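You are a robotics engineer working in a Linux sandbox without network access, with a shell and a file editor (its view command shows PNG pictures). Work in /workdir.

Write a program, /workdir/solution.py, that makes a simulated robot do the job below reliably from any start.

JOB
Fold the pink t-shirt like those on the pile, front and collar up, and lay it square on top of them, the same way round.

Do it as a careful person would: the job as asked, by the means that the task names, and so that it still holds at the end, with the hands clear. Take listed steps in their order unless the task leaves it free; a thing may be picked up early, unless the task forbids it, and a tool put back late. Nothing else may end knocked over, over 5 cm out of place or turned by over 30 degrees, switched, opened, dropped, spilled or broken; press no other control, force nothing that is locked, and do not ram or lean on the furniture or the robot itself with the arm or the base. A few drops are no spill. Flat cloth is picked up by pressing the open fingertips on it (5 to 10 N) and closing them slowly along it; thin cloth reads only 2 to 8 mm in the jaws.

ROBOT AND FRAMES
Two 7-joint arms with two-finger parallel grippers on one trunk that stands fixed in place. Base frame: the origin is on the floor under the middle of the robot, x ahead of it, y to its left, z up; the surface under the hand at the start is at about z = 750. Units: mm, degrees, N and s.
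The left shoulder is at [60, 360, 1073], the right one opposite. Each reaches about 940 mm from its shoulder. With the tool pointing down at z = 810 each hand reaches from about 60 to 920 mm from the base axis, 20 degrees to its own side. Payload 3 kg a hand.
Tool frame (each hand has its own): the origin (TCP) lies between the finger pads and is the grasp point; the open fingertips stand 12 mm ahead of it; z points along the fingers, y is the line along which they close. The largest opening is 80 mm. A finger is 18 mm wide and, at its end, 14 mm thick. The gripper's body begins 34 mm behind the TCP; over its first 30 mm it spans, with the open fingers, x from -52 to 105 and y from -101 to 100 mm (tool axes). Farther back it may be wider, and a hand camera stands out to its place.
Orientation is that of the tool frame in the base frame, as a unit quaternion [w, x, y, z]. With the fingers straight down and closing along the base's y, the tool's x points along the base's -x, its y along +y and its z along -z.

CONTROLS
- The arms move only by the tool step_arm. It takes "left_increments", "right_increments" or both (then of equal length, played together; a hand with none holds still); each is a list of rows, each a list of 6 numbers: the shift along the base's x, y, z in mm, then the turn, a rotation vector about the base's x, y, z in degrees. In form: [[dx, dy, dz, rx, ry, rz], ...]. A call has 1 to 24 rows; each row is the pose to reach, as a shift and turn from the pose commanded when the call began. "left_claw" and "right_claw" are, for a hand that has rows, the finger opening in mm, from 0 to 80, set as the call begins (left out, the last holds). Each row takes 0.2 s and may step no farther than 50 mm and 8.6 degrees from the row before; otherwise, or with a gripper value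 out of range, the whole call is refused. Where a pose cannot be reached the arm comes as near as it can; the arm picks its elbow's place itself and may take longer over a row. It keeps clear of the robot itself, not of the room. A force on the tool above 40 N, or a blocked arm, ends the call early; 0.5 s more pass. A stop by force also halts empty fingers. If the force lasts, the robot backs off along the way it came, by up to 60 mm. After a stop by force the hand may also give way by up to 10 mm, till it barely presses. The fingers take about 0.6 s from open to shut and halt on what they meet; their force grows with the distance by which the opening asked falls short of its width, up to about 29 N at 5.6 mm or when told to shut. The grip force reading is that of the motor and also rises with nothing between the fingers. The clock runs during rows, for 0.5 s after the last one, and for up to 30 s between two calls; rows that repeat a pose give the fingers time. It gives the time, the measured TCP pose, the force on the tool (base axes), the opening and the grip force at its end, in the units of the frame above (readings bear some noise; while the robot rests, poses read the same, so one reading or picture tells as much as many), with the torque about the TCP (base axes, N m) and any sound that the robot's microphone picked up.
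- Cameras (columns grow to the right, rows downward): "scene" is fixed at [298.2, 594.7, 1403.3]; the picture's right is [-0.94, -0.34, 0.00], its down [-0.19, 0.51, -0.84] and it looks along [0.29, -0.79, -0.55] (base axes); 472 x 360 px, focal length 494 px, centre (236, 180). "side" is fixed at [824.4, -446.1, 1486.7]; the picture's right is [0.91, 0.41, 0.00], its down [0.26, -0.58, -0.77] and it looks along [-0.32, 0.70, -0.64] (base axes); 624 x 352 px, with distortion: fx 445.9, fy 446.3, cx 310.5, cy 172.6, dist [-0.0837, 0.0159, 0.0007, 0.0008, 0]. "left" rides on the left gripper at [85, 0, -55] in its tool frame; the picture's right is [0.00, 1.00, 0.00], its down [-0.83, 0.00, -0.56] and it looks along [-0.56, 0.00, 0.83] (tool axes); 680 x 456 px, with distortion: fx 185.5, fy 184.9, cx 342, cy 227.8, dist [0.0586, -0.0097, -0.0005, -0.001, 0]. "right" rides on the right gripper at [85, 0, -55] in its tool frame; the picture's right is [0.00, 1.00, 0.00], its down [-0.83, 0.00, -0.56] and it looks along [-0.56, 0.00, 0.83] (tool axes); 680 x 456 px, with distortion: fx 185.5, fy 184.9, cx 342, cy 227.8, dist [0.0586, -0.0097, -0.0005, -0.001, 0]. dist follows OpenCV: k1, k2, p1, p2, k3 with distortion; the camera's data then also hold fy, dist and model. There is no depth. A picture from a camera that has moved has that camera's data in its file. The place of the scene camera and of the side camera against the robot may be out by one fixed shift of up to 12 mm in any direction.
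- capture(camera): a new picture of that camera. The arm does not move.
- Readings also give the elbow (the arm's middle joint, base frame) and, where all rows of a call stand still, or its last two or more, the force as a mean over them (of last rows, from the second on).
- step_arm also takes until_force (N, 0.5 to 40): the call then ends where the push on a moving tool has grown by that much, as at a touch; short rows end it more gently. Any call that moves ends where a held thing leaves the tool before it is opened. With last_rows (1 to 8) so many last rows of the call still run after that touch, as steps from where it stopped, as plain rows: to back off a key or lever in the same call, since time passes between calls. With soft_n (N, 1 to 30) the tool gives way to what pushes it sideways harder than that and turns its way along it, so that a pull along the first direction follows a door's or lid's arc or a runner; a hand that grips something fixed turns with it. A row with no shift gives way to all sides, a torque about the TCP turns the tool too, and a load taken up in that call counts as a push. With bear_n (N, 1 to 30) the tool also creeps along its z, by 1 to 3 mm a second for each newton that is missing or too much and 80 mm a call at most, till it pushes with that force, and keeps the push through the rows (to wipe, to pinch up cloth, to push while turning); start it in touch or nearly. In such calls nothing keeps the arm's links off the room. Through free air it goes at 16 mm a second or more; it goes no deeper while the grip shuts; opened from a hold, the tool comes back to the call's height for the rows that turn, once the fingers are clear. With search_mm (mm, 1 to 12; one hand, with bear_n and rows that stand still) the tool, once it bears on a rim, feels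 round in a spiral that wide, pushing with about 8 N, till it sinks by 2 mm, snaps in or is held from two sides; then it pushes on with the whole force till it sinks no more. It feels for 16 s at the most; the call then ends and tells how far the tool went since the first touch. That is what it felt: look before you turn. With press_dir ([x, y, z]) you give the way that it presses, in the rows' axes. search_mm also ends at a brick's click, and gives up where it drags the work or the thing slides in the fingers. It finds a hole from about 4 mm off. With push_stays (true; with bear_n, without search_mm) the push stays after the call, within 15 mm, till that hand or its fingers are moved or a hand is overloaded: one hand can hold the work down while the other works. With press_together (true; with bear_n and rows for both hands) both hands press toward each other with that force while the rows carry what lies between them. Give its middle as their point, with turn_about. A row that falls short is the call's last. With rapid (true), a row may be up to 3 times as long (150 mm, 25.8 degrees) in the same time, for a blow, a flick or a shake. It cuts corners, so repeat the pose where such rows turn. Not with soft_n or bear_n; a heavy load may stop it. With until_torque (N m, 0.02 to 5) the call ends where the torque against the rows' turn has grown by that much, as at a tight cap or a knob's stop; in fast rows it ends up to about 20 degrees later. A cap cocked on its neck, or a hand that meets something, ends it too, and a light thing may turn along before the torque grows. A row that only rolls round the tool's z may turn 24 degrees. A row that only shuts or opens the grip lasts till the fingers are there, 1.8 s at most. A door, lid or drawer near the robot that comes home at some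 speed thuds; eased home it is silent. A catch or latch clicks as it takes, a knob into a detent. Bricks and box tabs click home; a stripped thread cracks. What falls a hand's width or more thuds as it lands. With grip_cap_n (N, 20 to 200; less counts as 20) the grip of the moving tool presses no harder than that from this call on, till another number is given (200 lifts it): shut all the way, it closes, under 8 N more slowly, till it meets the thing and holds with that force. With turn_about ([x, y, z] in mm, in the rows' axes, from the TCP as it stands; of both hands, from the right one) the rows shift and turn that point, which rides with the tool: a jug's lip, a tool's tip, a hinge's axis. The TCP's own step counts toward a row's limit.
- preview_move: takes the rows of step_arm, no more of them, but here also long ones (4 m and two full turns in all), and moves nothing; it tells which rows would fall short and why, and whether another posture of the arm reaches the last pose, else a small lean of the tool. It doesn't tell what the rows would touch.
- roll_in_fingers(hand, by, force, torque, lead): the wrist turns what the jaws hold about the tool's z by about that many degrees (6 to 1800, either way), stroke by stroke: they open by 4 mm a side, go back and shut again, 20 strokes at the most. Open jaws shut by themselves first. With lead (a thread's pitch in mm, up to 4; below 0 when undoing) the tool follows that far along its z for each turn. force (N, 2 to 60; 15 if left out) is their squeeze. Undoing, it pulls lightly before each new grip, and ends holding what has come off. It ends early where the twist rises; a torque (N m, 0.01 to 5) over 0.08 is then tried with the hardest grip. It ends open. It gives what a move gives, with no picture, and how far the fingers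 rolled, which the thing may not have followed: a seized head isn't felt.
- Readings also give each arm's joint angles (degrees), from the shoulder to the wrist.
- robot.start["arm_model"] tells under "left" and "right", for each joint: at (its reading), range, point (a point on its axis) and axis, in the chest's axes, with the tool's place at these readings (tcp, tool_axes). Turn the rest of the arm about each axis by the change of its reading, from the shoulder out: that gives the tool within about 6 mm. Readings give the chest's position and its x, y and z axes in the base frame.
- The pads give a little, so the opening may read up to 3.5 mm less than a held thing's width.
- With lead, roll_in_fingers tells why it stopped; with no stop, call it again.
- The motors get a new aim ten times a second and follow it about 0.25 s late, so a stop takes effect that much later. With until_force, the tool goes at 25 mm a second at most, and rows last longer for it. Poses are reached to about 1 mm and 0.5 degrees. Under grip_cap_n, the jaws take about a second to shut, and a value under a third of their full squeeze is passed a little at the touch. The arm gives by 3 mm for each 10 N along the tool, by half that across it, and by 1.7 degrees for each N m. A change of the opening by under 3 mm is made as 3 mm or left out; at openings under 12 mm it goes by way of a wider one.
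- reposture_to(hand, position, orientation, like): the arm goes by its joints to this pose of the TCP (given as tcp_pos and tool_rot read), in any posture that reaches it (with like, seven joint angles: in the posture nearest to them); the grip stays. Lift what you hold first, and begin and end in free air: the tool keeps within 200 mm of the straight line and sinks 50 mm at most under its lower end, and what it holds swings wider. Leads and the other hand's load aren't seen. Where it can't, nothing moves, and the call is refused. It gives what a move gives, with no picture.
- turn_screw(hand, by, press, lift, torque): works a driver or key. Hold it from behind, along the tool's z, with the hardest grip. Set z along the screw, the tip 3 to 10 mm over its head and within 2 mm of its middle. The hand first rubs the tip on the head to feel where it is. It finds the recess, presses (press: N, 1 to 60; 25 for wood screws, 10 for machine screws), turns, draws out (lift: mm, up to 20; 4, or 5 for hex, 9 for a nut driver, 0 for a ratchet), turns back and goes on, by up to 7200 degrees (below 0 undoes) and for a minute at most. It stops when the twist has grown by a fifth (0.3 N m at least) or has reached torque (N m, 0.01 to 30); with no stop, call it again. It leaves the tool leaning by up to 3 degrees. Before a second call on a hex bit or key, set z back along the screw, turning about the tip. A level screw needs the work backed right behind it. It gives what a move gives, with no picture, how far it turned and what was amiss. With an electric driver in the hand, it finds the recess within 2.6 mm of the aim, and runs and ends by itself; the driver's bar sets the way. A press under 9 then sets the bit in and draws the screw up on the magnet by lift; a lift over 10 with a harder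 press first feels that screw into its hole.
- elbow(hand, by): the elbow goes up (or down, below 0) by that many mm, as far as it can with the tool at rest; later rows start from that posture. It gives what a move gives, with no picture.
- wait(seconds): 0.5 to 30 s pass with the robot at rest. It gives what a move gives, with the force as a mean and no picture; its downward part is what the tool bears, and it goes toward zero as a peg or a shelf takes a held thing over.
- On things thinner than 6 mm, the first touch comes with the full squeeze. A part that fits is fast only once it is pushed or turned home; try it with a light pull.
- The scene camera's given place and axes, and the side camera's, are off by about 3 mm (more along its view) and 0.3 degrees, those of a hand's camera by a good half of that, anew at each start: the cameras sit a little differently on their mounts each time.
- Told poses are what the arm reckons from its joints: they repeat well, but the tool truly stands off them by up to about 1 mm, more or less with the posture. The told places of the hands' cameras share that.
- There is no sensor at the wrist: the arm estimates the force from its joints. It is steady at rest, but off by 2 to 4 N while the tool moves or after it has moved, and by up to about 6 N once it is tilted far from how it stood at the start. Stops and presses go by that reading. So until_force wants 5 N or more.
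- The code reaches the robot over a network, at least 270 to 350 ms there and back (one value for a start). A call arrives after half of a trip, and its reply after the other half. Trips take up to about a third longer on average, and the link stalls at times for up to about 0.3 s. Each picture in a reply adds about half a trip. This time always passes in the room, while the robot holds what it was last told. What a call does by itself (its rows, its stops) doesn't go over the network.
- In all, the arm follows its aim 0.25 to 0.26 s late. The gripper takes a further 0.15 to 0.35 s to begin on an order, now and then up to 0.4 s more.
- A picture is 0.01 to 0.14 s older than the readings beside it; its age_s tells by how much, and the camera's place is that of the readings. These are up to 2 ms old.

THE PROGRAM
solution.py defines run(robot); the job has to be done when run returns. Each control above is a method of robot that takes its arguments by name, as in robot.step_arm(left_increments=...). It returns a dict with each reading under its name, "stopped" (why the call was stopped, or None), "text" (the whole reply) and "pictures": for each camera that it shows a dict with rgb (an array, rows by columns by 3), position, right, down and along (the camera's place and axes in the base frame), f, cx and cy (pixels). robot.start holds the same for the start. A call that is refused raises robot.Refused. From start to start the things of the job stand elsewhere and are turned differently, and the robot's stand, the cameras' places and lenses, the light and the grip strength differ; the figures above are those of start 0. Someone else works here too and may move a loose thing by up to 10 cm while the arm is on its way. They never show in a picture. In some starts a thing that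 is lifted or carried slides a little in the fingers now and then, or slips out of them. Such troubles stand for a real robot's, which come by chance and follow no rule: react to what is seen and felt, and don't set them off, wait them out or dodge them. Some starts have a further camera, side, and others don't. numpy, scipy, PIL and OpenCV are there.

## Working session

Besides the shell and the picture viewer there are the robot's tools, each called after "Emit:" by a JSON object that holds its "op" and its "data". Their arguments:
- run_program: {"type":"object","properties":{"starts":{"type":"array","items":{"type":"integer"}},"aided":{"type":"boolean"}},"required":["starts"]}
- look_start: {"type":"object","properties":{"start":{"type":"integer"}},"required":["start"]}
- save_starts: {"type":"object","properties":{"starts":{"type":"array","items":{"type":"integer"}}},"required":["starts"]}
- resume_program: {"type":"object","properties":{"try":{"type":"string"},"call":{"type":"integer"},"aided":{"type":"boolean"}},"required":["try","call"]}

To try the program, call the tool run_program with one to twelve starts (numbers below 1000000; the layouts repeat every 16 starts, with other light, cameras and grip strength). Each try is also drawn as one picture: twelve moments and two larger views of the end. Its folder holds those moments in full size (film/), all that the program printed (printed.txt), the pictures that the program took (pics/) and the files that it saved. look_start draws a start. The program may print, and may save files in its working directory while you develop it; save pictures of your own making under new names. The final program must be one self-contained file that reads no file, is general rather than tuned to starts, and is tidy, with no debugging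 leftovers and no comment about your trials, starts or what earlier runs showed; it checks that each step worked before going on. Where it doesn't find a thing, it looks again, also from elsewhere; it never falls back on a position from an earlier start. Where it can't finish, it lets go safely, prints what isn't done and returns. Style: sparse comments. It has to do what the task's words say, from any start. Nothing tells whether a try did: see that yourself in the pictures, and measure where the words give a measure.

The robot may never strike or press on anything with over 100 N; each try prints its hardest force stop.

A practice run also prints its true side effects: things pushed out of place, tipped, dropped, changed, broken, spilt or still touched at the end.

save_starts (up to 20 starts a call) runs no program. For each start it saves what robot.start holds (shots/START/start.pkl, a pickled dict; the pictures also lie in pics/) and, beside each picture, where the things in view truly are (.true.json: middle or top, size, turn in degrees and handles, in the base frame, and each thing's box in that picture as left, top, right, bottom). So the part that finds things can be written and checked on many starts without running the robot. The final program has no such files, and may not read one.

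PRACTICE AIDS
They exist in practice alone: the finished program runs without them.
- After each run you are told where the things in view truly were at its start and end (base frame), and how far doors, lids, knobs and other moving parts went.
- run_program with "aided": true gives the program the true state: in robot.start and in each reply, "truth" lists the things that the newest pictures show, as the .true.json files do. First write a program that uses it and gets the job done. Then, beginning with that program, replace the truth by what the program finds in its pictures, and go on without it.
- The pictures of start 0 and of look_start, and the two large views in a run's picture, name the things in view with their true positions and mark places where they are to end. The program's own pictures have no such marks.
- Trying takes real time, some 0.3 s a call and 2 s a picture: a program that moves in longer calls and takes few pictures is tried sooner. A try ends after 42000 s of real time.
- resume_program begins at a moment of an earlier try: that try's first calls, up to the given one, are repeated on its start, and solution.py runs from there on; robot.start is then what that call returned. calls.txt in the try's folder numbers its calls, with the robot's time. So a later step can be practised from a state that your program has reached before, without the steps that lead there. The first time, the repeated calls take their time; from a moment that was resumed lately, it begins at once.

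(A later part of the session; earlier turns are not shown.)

```bash
cd /workdir && ls && ls runs | tail -15 && cat build.sh && wc -l src/*.py solution.py && cat src/job.py
```

```text
build.sh
pics
runs
shots
solution.py
src
start0
tools
v
015_start96
015_start97
015_start98
016_start112
016_start113
016_start114
016_start117
016_start118
016_start119
016_start121
016_start122
016_start123
016_start124
016_start125
016_start127
#!/bin/sh
# build.sh [extra files]
cd /workdir; f=""; for x in "$@"; do f="$f src/$x.py"; done
cat src/core.py src/shirt.py src/job.py $f > solution.py
    55 src/base0.py
   398 src/core.py
   338 src/core_v1.py
    72 src/debug.py
    54 src/e1.py
   106 src/e2.py
    42 src/e3.py
    56 src/ghost.py
   542 src/job.py
   426 src/job_013.py
   483 src/job_015.py
   494 src/job_016.py
   470 src/last_e2_solution.py
    23 src/probe.py
    12 src/real1.py
   241 src/shirt.py
   152 src/shirt_013.py
   208 src/shirt_015.py
   222 src/shirt_016.py
     7 src/var1.py
  1272 solution.py
  5673 total


# ---------------------------------------------------------------- job

# A grip: distance from the side edge, distance from the end edge, opening of the jaws.
HEM_HOLD = (13.0, 20.0, 38.0)
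HEM_FOLD = (18.0, 14.0, 34.0)
SLEEVE_FOLD = (22.0, 0.0, 38.0)
END_FOLD = (20.0, 21.0, 42.0)
CARRY = (0.0, 20.0, 58.0)
SWEEP = 55.0
SLEEVE_PATH, CUFF_SHIFT, DRAW = (12.0, 0.0, 0.25), 0.0, 70.0
SLEEVE_TAKEUP, HEM_TAKEUP, HALF_TAKEUP = 10.0, 3.0, 12.0
PATIENCE = 900.0


class Grip:
    def __init__(self, xy, ridge, opening, tilt=0.0):
        self.xy, self.ridge, self.opening, self.tilt = np.asarray(xy, float), ridge, opening, tilt


def tip_grip(mask, tip):
    points = places(mask)
    near = points[np.linalg.norm(points - tip, axis=1) < 45]
    inward = unit((near if len(near) > 10 else points).mean(axis=0) - tip)
    return Grip(tip + 17.0 * inward, heading(inward), 42.0)


def in_turn(goal, now, far_first):
    """Legs to the goal; of two hands one behind the other, each goes while the other is out of its way."""
    if len(goal) == 2:
        apart = now[LEFT][0] - now[RIGHT][0]
        if abs(apart[0]) > apart[1]:
            return [{h: goal[h]} for h in sorted(HANDS, key=lambda h: now[h][0][0], reverse=far_first)]
    return [goal]


def either_way(first, second, limits):
    """The margin of the better way to share two paths between the hands."""
    return np.maximum(*[np.min([pair_margin(l, r, limit) for l, r, limit in zip(left, right, limits)], axis=0)
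                        for left, right in ((first, second), (second, first))])


def alone(hand, start, goal):
    return np.minimum(reach_margin(hand, start, PINCH_REACH), reach_margin(hand, goal, LOW_REACH))


class Job:
    def __init__(self, robot):
        self.arms = Arms(robot)
        self.views = [View(robot.start["pictures"][hand]) for hand in HANDS]
        self.table = self.pile = None
        self.spot = np.array([550.0, 0.0])
        self.tries = 0
        self.lays = []
        self.tangled = False

    def move(self, *args, **options):
        why = self.arms.move(*args, **options)
        if why:
            raise Mishap(why)

    def holds(self, hand):
        return 0.7 < self.arms.gap(hand) < 28

    def check_hold(self, hands):
        if not all(self.holds(hand) for hand in hands):
            raise Mishap("the cloth slipped out")

    # ---- looking

    def cloth(self, views):
        pink = np.any([v.pink for v in views], axis=0) & ~np.any([v.wood for v in views], axis=0)
        return biggest(closed(opened(pink, 3), 4), grown(self.table.top, 20))

    def look_pose(self, hand, xy, height=400.0):
        out = np.asarray(xy, float) - SHOULDER[hand][:2]
        return air_pose(hand, SHOULDER[hand][:2] + unit(out) * np.clip(np.linalg.norm(out), 430, 740), height, 0.0, -12.0)

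    def aside(self, hand, xy):
        return {hand: self.look_pose(hand, xy + [-40, SIDE[hand] * 380])}

    def look(self, centre, before=(), jaws=None):
        self.spot = np.asarray(centre, float)
        goal = {h: self.look_pose(h, self.spot + [15, SIDE[h] * 180]) for h in HANDS}
        self.move([*before, *in_turn(goal, self.arms.pose, True)], jaws, 130)
        for hand in HANDS:
            self.arms.untwist(hand)
        self.views = [View(self.arms.picture(hand)) for hand in HANDS]
        return self.cloth(self.views)

    def let_go(self, centre, hands=HANDS, opening=46, sweep=None):
        """Open the fingers, stroke the pinched edge flat on the way to the sweep's poses, rise and look."""
        ends = sweep or {h: self.arms.pose[h] for h in hands}
        rise = {h: (pos + [0, 0, 70], rot) for h, (pos, rot) in ends.items()}
        return self.look(centre, [1, *[(sweep, 20)] * bool(sweep), (rise, 35)], dict.fromkeys(hands, opening))

    def survey(self):
        views = list(self.views)
        self.table = Table(views)
        mask = self.cloth(views)
        self.look(places(mask if area(mask) > 5000 else self.table.free).mean(axis=0))
        self.table = Table(views + self.views)
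        return self.cloth(self.views)

    def front_up(self, mask):
        prints = np.any([v.printed for v in self.views], axis=0)
        return area(opened(closed(prints & mask, 6), 6)) > 1300

    def find_shirt(self):
        middle = places(self.table.free).mean(axis=0)
        for centre in (middle, (middle + self.pile.centre) / 2, middle + [0, 200]):
            mask = self.look(centre)
            if area(mask) > 8000:
                return mask
        raise Trouble("the pink t-shirt is not in view")

    def view_from_above(self, xy, height):
        hand = min(HANDS, key=lambda h: radius(h, xy))
        self.move([{hand: self.look_pose(hand, xy + [50, 0], 330)}], stride=130)
        return View(self.arms.picture(hand), height)

    def teal_spot(self, views):
        teal = biggest(opened(np.any([v.teal for v in views], axis=0) & grown(self.table.top, 60), 10))
        return places(teal).mean(axis=0) if area(teal) > 4000 else None

    def find_pile(self):
        near = self.pile.centre if self.pile else self.teal_spot(self.views)
        for shift in ((0, -400), (150, -600), (200, -250), (0, 300)):
            view = self.view_from_above(self.spot + shift if near is None else near, Pile.HEIGHT)
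            pile, near = Pile.seen_in(view), self.teal_spot([view])
            if pile:
                self.pile = pile
                return
        raise Trouble("the pile is not in view")

    # ---- pinching

    def press(self, grips, yaws, top, others=None):
        def leg(height):
            return {h: press_pose(h, g.xy, height, yaws[h], g.tilt) for h, g in grips.items()}

        down = leg(top - 2.5)
        above = [{h: (pos + [0, 0, rise], rot) for h, (pos, rot) in down.items()} for rise in (100, 30, 10)]
        why = self.arms.move([*in_turn({**above[0], **(others or {})}, {**down, **(others or {})}, False),
                              (above[1], 72), (above[2], 21), (down, 7)], {h: g.opening for h, g in grips.items()}, 130)
        if why and any(np.linalg.norm(self.arms.pos(h) - down[h][0]) > 12 for h in grips):
            raise Mishap(why)
        for step in (2.0, 2.5, 3.0, 3.5, 4.0, 4.0, 4.0):
            push = {h: self.arms.force(h)[2] for h in grips}
            rise = {h: -step if f < 3.0 else (f - 8) / 7 if f > 14 else 0.0 for h, f in push.items()}
            if not any(rise.values()):
                break
            self.arms.move([{h: self.arms.shifted(h, [0, 0, rise[h]]) for h in grips}])

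    def pinch(self, grips, yaws=None, top=3.0, others=None, inward=None):
        yaws = yaws or {h: easy_yaw(h, g.xy, g.ridge) for h, g in grips.items()}
        for _ in range(2):
            self.press(grips, yaws, top, others)
            if self.arms.move([1], dict.fromkeys(grips, 0)):
                self.move([1], dict.fromkeys(grips, 0))
            grips = {h: Grip(g.xy + (0 if inward is None else 7 * inward), g.ridge, g.opening + 8, g.tilt)
                     for h, g in grips.items() if not self.holds(h)}
            if not grips:
                return
        raise Mishap("the fingers closed on nothing")

    # ---- spreading

    def pick_up(self, mask):
        """Pinch the shirt anywhere, on the table if it can be had there, else on the pile."""
        over_pile = depth_inside(self.pile.mask)
        depth = np.min([depth_inside(mask), self.table.room + 15, -over_pile - 20], axis=0)
        top = 15.0 if area(mask) < 5e4 else 7.0
        if depth.max() < 14:
            depth, top = np.minimum(depth_inside(mask), over_pile - 10), Pile.HEIGHT + 14
        if depth.max() < 5:
            raise Trouble("the pink t-shirt lies where it cannot be picked up")
        points = places(depth > min(35.0, 0.7 * depth.max()))
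        hand = min(HANDS, key=lambda h: radius(h, points.mean(axis=0)))
        scores = points @ direction(SIDE[hand] * 90 + 70 * self.tries) + 4 * reach_margin(hand, points, 790).clip(max=0)
        self.tries += 1
        grip = Grip(points[np.argmax(scores)], 0.0, 50.0)
        others = self.aside(OTHER[hand], grip.xy if top < Pile.HEIGHT else self.spot)
        self.pinch({hand: grip}, top=top, others=others)
        if top > Pile.HEIGHT:
            self.move([{hand: air_pose(hand, grip.xy, 420, self.arms.yaw(hand))}])
        return hand

    def take_lowest_point(self, holder):
        """Hang the shirt from one hand, trail it out on the table and pinch its end with the other."""
        taker, arms, space = OTHER[holder], self.arms, self.table.space
        _, spot, angle = self.table.best_place(lambda place: [
            reach_margin(holder, place(0, 0), 860), reach_margin(holder, place(600, 0), LOW_REACH),
            pair_margin(*[place(330, 0), place(600, 0)][::-1 if holder == LEFT else 1], PINCH_REACH),
            reach_margin(taker, place(100, 0), 800), radius(taker, place(100, 0)) - 350, radius(holder, place(600, 0)) - 350,
            space(place(0, 0), 60), space(place(150, 0), 100), space(place(340, 0), 80), space(place(600, 0), -190)],
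            SIDE[holder] * 90 + np.arange(-45, 46, 15))
        way, end = direction(angle), spot + 600 * direction(angle)
        yaw = easy_yaw(holder, end, angle, facing=spot)
        rise = {h: arms.shifted(h, [0, 0, 110 if h == holder else 60]) for h in HANDS if arms.pos(h)[2] < TABLE_Z + 250}
        trail = [({holder: air_pose(holder, spot + ahead * way, height, yaw)}, 62) for ahead, height in ((60, 495), (300, 395))]
        self.move([int(self.holds(taker)), (rise, 60),
                   {holder: air_pose(holder, spot, 560, yaw), taker: self.look_pose(taker, spot - 320 * way, 380)}, 3, *trail,
                   ({holder: air_pose(holder, end, 130, yaw),
                     taker: self.look_pose(taker, spot + 170 * way + [30, 0], 290)}, 75)], {taker: 60}, 120)
        self.check_hold([holder])
        self.spot = spot + 300 * way
        mask = self.cloth([View(arms.picture(taker))])
        points = places(mask & (self.table.room > 0))
        if len(points) < 500:
            raise Mishap("the trailing end is not in view")
        reach = points @ way
        ends = [(tip @ way + 0.7 * pointed, tip) for tip, pointed in sharp_corners(mask) if space(tip) > 0]
        ends.append((reach.min() + 100, points[reach < reach.min() + 2].mean(axis=0)))
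        grip = tip_grip(mask, min(ends, key=lambda option: option[0])[1])
        if np.linalg.norm(grip.xy - end) < 270:
            grip.ridge, grip.tilt = angle + np.clip(wrap(grip.ridge - angle), -25, 25), 12.0
        self.pinch({taker: grip}, {taker: easy_yaw(taker, grip.xy, grip.ridge, facing=end)}, inward=way)

    def open_out(self, holder, regrips):
        self.lays, self.tangled = [], False
        for _ in range(regrips):
            self.take_lowest_point(holder)
            holder = OTHER[holder]
        return self.stretch_and_lay()

    def stretch_and_lay(self):
        """Pull the shirt taut between the hands and draw it out on the table."""
        arms, space = self.arms, self.table.space

        def site(span, depth):
            return self.table.best_place(lambda place: [
                pair_margin(place(0, span / 2), place(0, -span / 2), LOW_REACH),
                pair_margin(place(-depth - 50, span / 2), place(-depth - 50, -span / 2), 930) - 40,
                pair_margin(place(-290, 160), place(-290, -160), PINCH_REACH),
                *[space(place(x, side * y), 12) for x, y in ((0, 250), (-depth, 170)) for side in (1, -1)]],
                range(-50, 51, 10))[1:]

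        def abreast(ahead, span, height):
            return {h: air_pose(h, spot + turned((ahead, SIDE[h] * span / 2), angle), height, angle - SIDE[h] * 80)
                    for h in HANDS}

        spot, angle = site(500, 300)
        span = np.clip(np.linalg.norm(arms.pos(LEFT) - arms.pos(RIGHT)) - 20, 225, 420)
        rise = {h: arms.shifted(h, [0, 0, 60]) for h in HANDS}
        self.move([(rise, 60), abreast(-350, span, 390)], stride=85)
        self.check_hold(HANDS)
        arms.move([(abreast(-350, 560, 390), 6)], until_force=5.5)
        self.check_hold(HANDS)
        span, legs = np.linalg.norm(arms.pos(LEFT) - arms.pos(RIGHT)) - 14, []
        if span < 390:
            span = max(span - 28, 230)
            spot, angle = site(span, 400)
            legs = [abreast(-450, span, 450), 2, abreast(-440, span, 415)]
        self.move([*legs, abreast(-20, span, 50), abreast(0, span - 14, 16)], stride=58)
        return self.let_go(spot + turned((-150 - 40 * bool(legs), 0), angle))

    def folding_margins(self, place):
        margins = [self.table.space(place(*mirrored(point, side)), needed) for side in (1, -1)
                   for point, needed in ((HEM, 5), (CUFF, 0), (SLEEVE, 0), (SHOULDER_SEAM, -10), (COLLAR, -20))]
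        for side in (1, -1):
            for path in ([place(85, side * 222), place(75, -side * 55)], [place(-195, side * 140), place(-195, side * 40)]):
                margins.append(np.maximum(*[alone(hand, *path) for hand in HANDS]))
        return margins + [either_way(*[[place(-195, y), place(180, y)] for y in (80, -80)], (PINCH_REACH - 10, LOW_REACH))]

    def lay_by_hem(self, corners, middle, flip):
        """Lift the shirt by its hem and draw it out on the table, turning it over once or twice."""
        arms, (from_side, from_end, opening) = self.arms, HEM_HOLD
        across = unit(corners[LEFT] - corners[RIGHT])
        inward = np.sign(normal(across) @ (middle - corners[LEFT])) * normal(across)
        grips = {h: Grip(corners[h] - SIDE[h] * from_side * across + from_end * inward, heading(across), opening) for h in HANDS}
        side = np.sign(normal(inward) @ across) * (-1 if flip else 1)
        half = np.linalg.norm(grips[LEFT].xy - grips[RIGHT].xy) / 2 + 2
        _, centre, angle = self.table.best_place(lambda place: self.folding_margins(place) + [
            pair_margin(place(-170, side * half), place(-170, -side * half), LOW_REACH),
            pair_margin(place(235, side * half), place(235, -side * half), HIGH_REACH) + 15],
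            np.arange(-80, 81, 5) + (0 if side > 0 else 180))
        swing = wrap(angle + side * 90 - heading(across))
        yaws = {h: easy_yaw(h, g.xy, g.ridge, swing, centre, grips[OTHER[h]].xy) for h, g in grips.items()}
        self.pinch(grips, yaws, inward=inward)

        def abreast(ahead, height):
            return {h: air_pose(h, centre + turned((-ahead, SIDE[h] * side * half), angle), height, yaws[h] + swing)
                    for h in HANDS}

        def farthest(places):
            return next((x for x in places if all(slack(h, *p) > 5 for h, p in abreast(x, 410).items())), places[-1])

        start, legs = farthest(range(-275, -150, 10)), [({h: arms.shifted(h, [*(30 * inward), 70]) for h in HANDS}, 45)]
        if not flip:
            back = farthest(range(150, 20, -10))
            legs += [abreast(back, 410), 3, (abreast(back - 10, 375), 52), (abreast(back - 290, 130), 52)]
        self.move([*legs, abreast(start, 410), 3], stride=70)
        self.check_hold(HANDS)
        self.move([abreast(start + 10, 375), abreast(128, 26), (abreast(168, 10), 25)], stride=52)
        self.lays.append("hem")
        return self.let_go(centre, opening=26, sweep=abreast(168 + SWEEP, 8))

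    def share(self, points):
        """Two points by the hand that takes each, if both are known and within reach."""
        if any(point is None for point in points):
            return None
        left, right = max((points, points[::-1]), key=lambda pair: pair_margin(*pair, PINCH_REACH + 15))
        if pair_margin(left, right, PINCH_REACH + 15) < -5 or min(self.table.space(left), self.table.space(right)) < -8:
            return None
        return {LEFT: left, RIGHT: right}

    def spread(self, shirt):
        """One step toward a shirt that lies open and face down."""
        mask = shirt.mask
        if self.tangled or area(mask) < 5.5e4 or len(self.lays) > 5:
            return self.open_out(self.pick_up(mask), 2)
        hems, sleeves = ([shirt.corner(mirrored(point, side)) for side in (1, -1)] for point in (HEM, SLEEVE))
        hem = self.share(hems)
        if hem and 255 < np.linalg.norm(hem[LEFT] - hem[RIGHT]) < 345:
            return self.lay_by_hem(hem, shirt.edge.mean(axis=0), self.front_up(mask) or area(mask) < 1.1e5)
        pairs = [("sleeves", self.share(sleeves))]
        if shirt.error < 8 and area(mask) < 1e5:
            pairs += [("diagonal", self.share([hems[i], sleeves[1 - i]])) for i in (0, 1)]
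        else:
            pairs.append(("corners", self.neighbours(mask)))
        for name, pair in pairs:
            if pair and self.lays[-1:] != [name]:
                return self.lay_by_corners(mask, pair, name)
        return self.open_out(self.pick_up(mask), 2)

    def lay_by_corners(self, mask, pair, name):
        self.lays.append(name)
        self.pinch({h: tip_grip(mask, pair[h]) for h in HANDS})
        return self.stretch_and_lay()

    def neighbours(self, mask):
        """The sharpest two free corners that are about as far apart as the ends of a hem or a side."""
        found = sharp_corners(mask)
        rated = [(pointed + 30 * sum(np.linalg.norm(tip - other) < 130 for other, _ in found), tip) for tip, pointed in found]
        pairs = sorted(itertools.combinations(rated, 2), key=lambda pair: pair[0][0] + pair[1][0])
        shared = (self.share([a, b]) for (_, a), (_, b) in pairs if 235 < np.linalg.norm(a - b) < 410)
        return next(filter(None, shared), None)

    def ready(self, trunk):
        if trunk.error > 4.8 or trunk.scale.min() < 0.92 or self.front_up(trunk.mask):
            return False
        if min(side * trunk.sleeve_end(side)[1] for side in (1, -1)) < (175 if "hem" in self.lays else 215):
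            return False
        return min(self.folding_margins(trunk.place)) > -35

    # ---- folding

    def fold(self, folds, top, land, arch, sweep, centre, bulge=np.zeros(2)):
        """Carry one or two grips from where their cloth belongs over to their goals, and look at the result."""
        plans = []
        for hands in ([HANDS, HANDS[::-1]] if len(folds) == 2 else [[LEFT], [RIGHT]]):
            grips, goals, yaws, paths = {}, {}, {}, {}
            for hand, (grip, start, goal), (other, _, _) in zip(hands, folds, folds[::-1]):
                grips[hand], goals[hand] = grip, goal
                yaws[hand] = easy_yaw(hand, grip.xy, grip.ridge, 0.0, goal, None if other is grip else other.xy)
                yaw = unwound(hand, grip.xy, press_pose(hand, grip.xy, top, yaws[hand], grip.tilt)[1])
                crest = 14 + arch * np.linalg.norm(goal - start) / 2
                paths[hand] = [air_pose(hand, start + (goal - start) * (1 - np.cos(np.pi * s)) / 2 + bulge * np.sin(np.pi * s),
                                        top + s * (land - top) + crest * np.sin(np.pi * s) ** 0.7,
                                        yaw + s * (yaws[hand] - yaw), grip.tilt)
                               for s in np.arange(0.125, 1.01, 0.125).clip(max=0.9999)]
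                paths[hand].append(air_pose(hand, goal + sweep * unit(goal - start), land + 2, yaws[hand], grip.tilt))
            margin = alone(hand, grip.xy, goal) if other is grip else min(
                pair_margin(grips[LEFT].xy, grips[RIGHT].xy, PINCH_REACH), pair_margin(goals[LEFT], goals[RIGHT], LOW_REACH))
            plans.append((margin, grips, yaws, [{h: paths[h][i] for h in hands} for i in range(9)]))
        margin, grips, yaws, legs = max(plans, key=lambda plan: plan[0])
        if margin < -30:
            raise Mishap("the fold is out of reach")
        idle = {h: self.look_pose(h, centre + [-60, SIDE[h] * 400]) for h in HANDS if h not in grips}
        self.pinch(grips, yaws, top, idle, unit(folds[0][2] - folds[0][1]))
        self.move([(legs[0], 25), *legs[1:-1]])
        self.check_hold(grips)
        return self.let_go(centre, list(grips), 26, legs[-1])

    def sleeve_fold(self, trunk, side, crease):
        """A sleeve that trails toward the collar is first drawn out to where it belongs."""
        from_side, _, opening = SLEEVE_FOLD
        along, out = trunk.sleeve_end(side) * [1, side]
        trailing = max(along - SLEEVE[0], 0.0)
        if trailing < 10 and CUFF_SHIFT:
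            along -= CUFF_SHIFT
            out = side * trunk.side(side, along, 4)
        grip = Grip(trunk.place(along, side * (out - from_side)), trunk.angle, opening)
        along, out = along - trailing, max(out, min(out + 1.1 * trailing, SLEEVE[1] - 5)) - from_side
        return grip, trunk.place(along, side * out), trunk.place(along - SLEEVE_PATH[0], side * (2 * (crease + SLEEVE_TAKEUP) - out))

    def hem_fold(self, trunk, side, crease, hem):
        from_side, from_end, opening = HEM_FOLD
        grip = Grip(trunk.hem_corner(side) + turned((from_end, -side * from_side), trunk.angle), trunk.angle, opening)
        return grip, grip.xy, trunk.place(hem[0] + from_end, side * (2 * (crease + HEM_TAKEUP) - side * hem[1] + from_side))

    def fold_side(self, trunk, side, crease, hem, land):
        """The sleeve, drawn low across the back, turns the whole side over; a hem that stays behind follows."""
        trunk.see(self.fold([self.sleeve_fold(trunk, side, crease)], 3.0, land, SLEEVE_PATH[2], 35.0, trunk.centre,
                            -SLEEVE_PATH[1] * direction(trunk.angle)))
        if side * trunk.side(side, 85, 55) > crease + 30:
            raise Mishap("the sleeve did not stay folded")
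        if side * trunk.side(side, -160, 50) > crease + 36:
            trunk.see(self.fold([self.hem_fold(trunk, side, crease, hem)], 3.0, 20.0, 0.7, 1.0, trunk.centre))

    def fold_sides(self, trunk):
        first = min((1, -1), key=lambda side: side * trunk.sleeve_end(side)[1])
        hems = {side: (trunk.end(-1, side * 110), side * HEM[1] * trunk.scale[1]) for side in (1, -1)}
        for side, land in ((first, 16.0), (-first, 24.0)):
            self.fold_side(trunk, side, self.pile.size[1] / 2, hems[side], land)
        strip = Slab(trunk.mask, trunk.angle)
        if strip.length < 385 or abs(strip.width - self.pile.size[1]) > 28 or strip.fill < 0.9:
            raise Mishap("the sides are not folded straight")
        return strip

    def fold_half(self, strip):
        """Fold the hem over toward the collar; the packet's length runs from the crease to the collar."""
        from_side, from_end, opening = END_FOLD
        crease = strip.length / 2 - self.pile.size[0] + 6 - HALF_TAKEUP
        left, right = (strip.side(side, 28 - strip.length / 2) for side in (1, -1))
        half = max((left - right) / 2 - from_side, 58.0)
        if left - right < 136:
            raise Mishap("the hem is bunched")
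        folds = []
        for across in (half, -half):
            along = strip.end(-1, (left + right) / 2 + 0.85 * across) + from_end
            grip = Grip(strip.place(along, (left + right) / 2 + across), strip.angle + 90, opening, 16.0)
            folds.append((grip, grip.xy, strip.place(2 * crease - along, across)))
        packet = Slab(self.fold(folds, 6.0, 36.0, 0.4, 35.0, strip.place(crease + 100, 0)), strip.angle)
        if np.abs(packet.size - self.pile.size).max() > 32 or packet.overhang > 28 or packet.fill < 0.85:
            raise Mishap("the hem is not folded square")
        return packet

    # ---- stacking

    def stack(self, packet):
        """Lift the packet by its crease, cuffs included, and draw it onto the pile collar first, which turns it face up."""
        pile, (_, from_end, opening) = self.pile, CARRY
        ahead, way = direction(packet.angle), direction(pile.angle)
        middle = np.mean([packet.side(side, 35 - packet.length / 2) for side in (1, -1)])
        grip = Grip(packet.place(packet.end(-1) + from_end, middle), packet.angle + 90, opening)
        hang = packet.length - from_end - 10
        goal = pile.centre + (packet.length / 2 - hang) * way
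        hand = min(HANDS, key=lambda h: max(radius(h, goal + hang * way), radius(h, grip.xy)))

        def strain(plan):
            yaw, swing = plan
            return abs(swing) / 20 + max(twist(hand, grip.xy, yaw), twist(hand, goal, yaw + swing))

        yaw, swing = min(((wrap(grip.ridge, 180.0) + a, wrap(pile.angle - packet.angle + 180) + b)
                          for a in (-180, 0, 180) for b in (-360, 0, 360)), key=strain)
        self.pinch({hand: grip}, {hand: yaw}, 10.0, self.aside(OTHER[hand], grip.xy), ahead)
        top = Pile.HEIGHT + hang + 20
        start, end = grip.xy + 0.7 * hang * ahead, goal + (hang + DRAW) * way
        self.move([({hand: air_pose(hand, grip.xy + 15 * ahead, 50, yaw)}, 25), ({hand: air_pose(hand, start, top + 20, yaw)}, 45)]
                  + [({hand: air_pose(hand, start + s * (end - start), top + 20, yaw + s * swing)}, 45)
                     for s in np.arange(1, 11) / 10 if s == 1 or abs(swing) > 30] + [3], stride=60)
        self.check_hold([hand])
        self.move([{hand: air_pose(hand, end, top - 10, yaw + swing)},
                   {hand: air_pose(hand, goal + 30 * way, Pile.HEIGHT + 34, yaw + swing)},
                   ({hand: air_pose(hand, goal, Pile.HEIGHT + 20, yaw + swing)}, 15)], stride=36)
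        self.move([1, ({hand: self.arms.shifted(hand, [0, 0, 70])}, 35)], {hand: 44})

    def flaws(self):
        """What keeps the shirt on the pile from being neatly folded and square on it."""
        pile, view = self.pile, self.view_from_above(self.pile.centre, Pile.HEIGHT + 14)
        self.views = [view]
        packet = Slab(self.cloth(self.views), pile.angle)
        corners = turned(packet.corners() - pile.centre, -pile.angle)
        bare = turned(places(opened(view.teal & grown(packet.mask, 60), 4)) - packet.centre, -packet.angle)
        checks = {
            "its size differs from the pile's": np.abs(packet.size - pile.size).max() < 22,
            "it is not square on the pile": np.abs(np.abs(corners) - pile.size / 2).max() < 24
                                            and (np.abs(bare) - packet.size / 2).max(initial=0) < 22,
            "a part of it sticks out": packet.overhang < 13 and packet.fill > 0.88,
            "it is not smooth": packet.furrows(view) < 0.17,
            "its front is not up": self.front_up(packet.mask)}
        return [flaw for flaw, sound in checks.items() if not sound]

    # ---- the whole

    def set_down(self):
        """Lower whatever the hands hold, open them and take them up and apart."""
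        arms = self.arms
        for hand in HANDS:
            if self.holds(hand) and arms.pos(hand)[2] > TABLE_Z + 130:
                arms.move([{hand: air_pose(hand, arms.pos(hand)[:2], 110, arms.yaw(hand))}])
        arms.move([1, {h: arms.shifted(h, [0, 0, 40]) for h in HANDS}], dict.fromkeys(HANDS, 46))
        for hand in HANDS:
            away = unit(arms.pos(hand)[:2] - arms.pos(OTHER[hand])[:2]) + unit(SHOULDER[hand][:2] + [400, 0] - arms.pos(hand)[:2])
            arms.move([{hand: arms.shifted(hand, [*(50 * away), 70])}])

    def recover(self, again):
        arms = self.arms
        holders = [h for h in HANDS if self.holds(h) and arms.pos(h)[2] > TABLE_Z + 100]
        if holders and not again:
            return self.open_out(holders[0], 1)
        if any(arms.pos(h)[2] < TABLE_Z + 250 or self.holds(h) for h in HANDS) or again:
            self.set_down()
        return self.look(self.spot)

    def work(self):
        mask, mishaps = self.survey(), 0
        self.find_pile()
        while mishaps < 6:
            try:
                if mask is None:
                    mask = self.recover(mishaps > 1)
                if area(mask) < 8000:
                    mask = self.find_shirt()
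                shirt = Shirt(mask)
                trunk = Trunk(shirt)
                if mishaps < 2 and self.ready(trunk):
                    self.tangled = True
                    packet = self.fold_half(self.fold_sides(trunk))
                    self.find_pile()
                    self.stack(packet)
                    flaws = self.flaws()
                    if not flaws:
                        return
                    if self.arms.time > PATIENCE:
                        raise Trouble("the pink t-shirt lies on the pile, but " + " and ".join(flaws))
                    self.note(" and ".join(flaws))
                    mask = self.cloth(self.views)
                elif self.arms.time > 1.4 * PATIENCE:
                    raise Trouble("the pink t-shirt could not be spread out for folding")
                else:
                    mask = self.spread(shirt)
                mishaps = 0
            except Mishap as mishap:
                self.note(mishap)
                mask, mishaps = None, mishaps + 1
        raise Trouble("the arms cannot get at the pink t-shirt")

    def note(self, mishap):
        print("Starting again:", mishap)


def run(robot):
    job = Job(robot)
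    try:
        job.work()
    except (Trouble, Mishap, robot.Refused) as trouble:
        print("Not done:", trouble)
        job.set_down()
```

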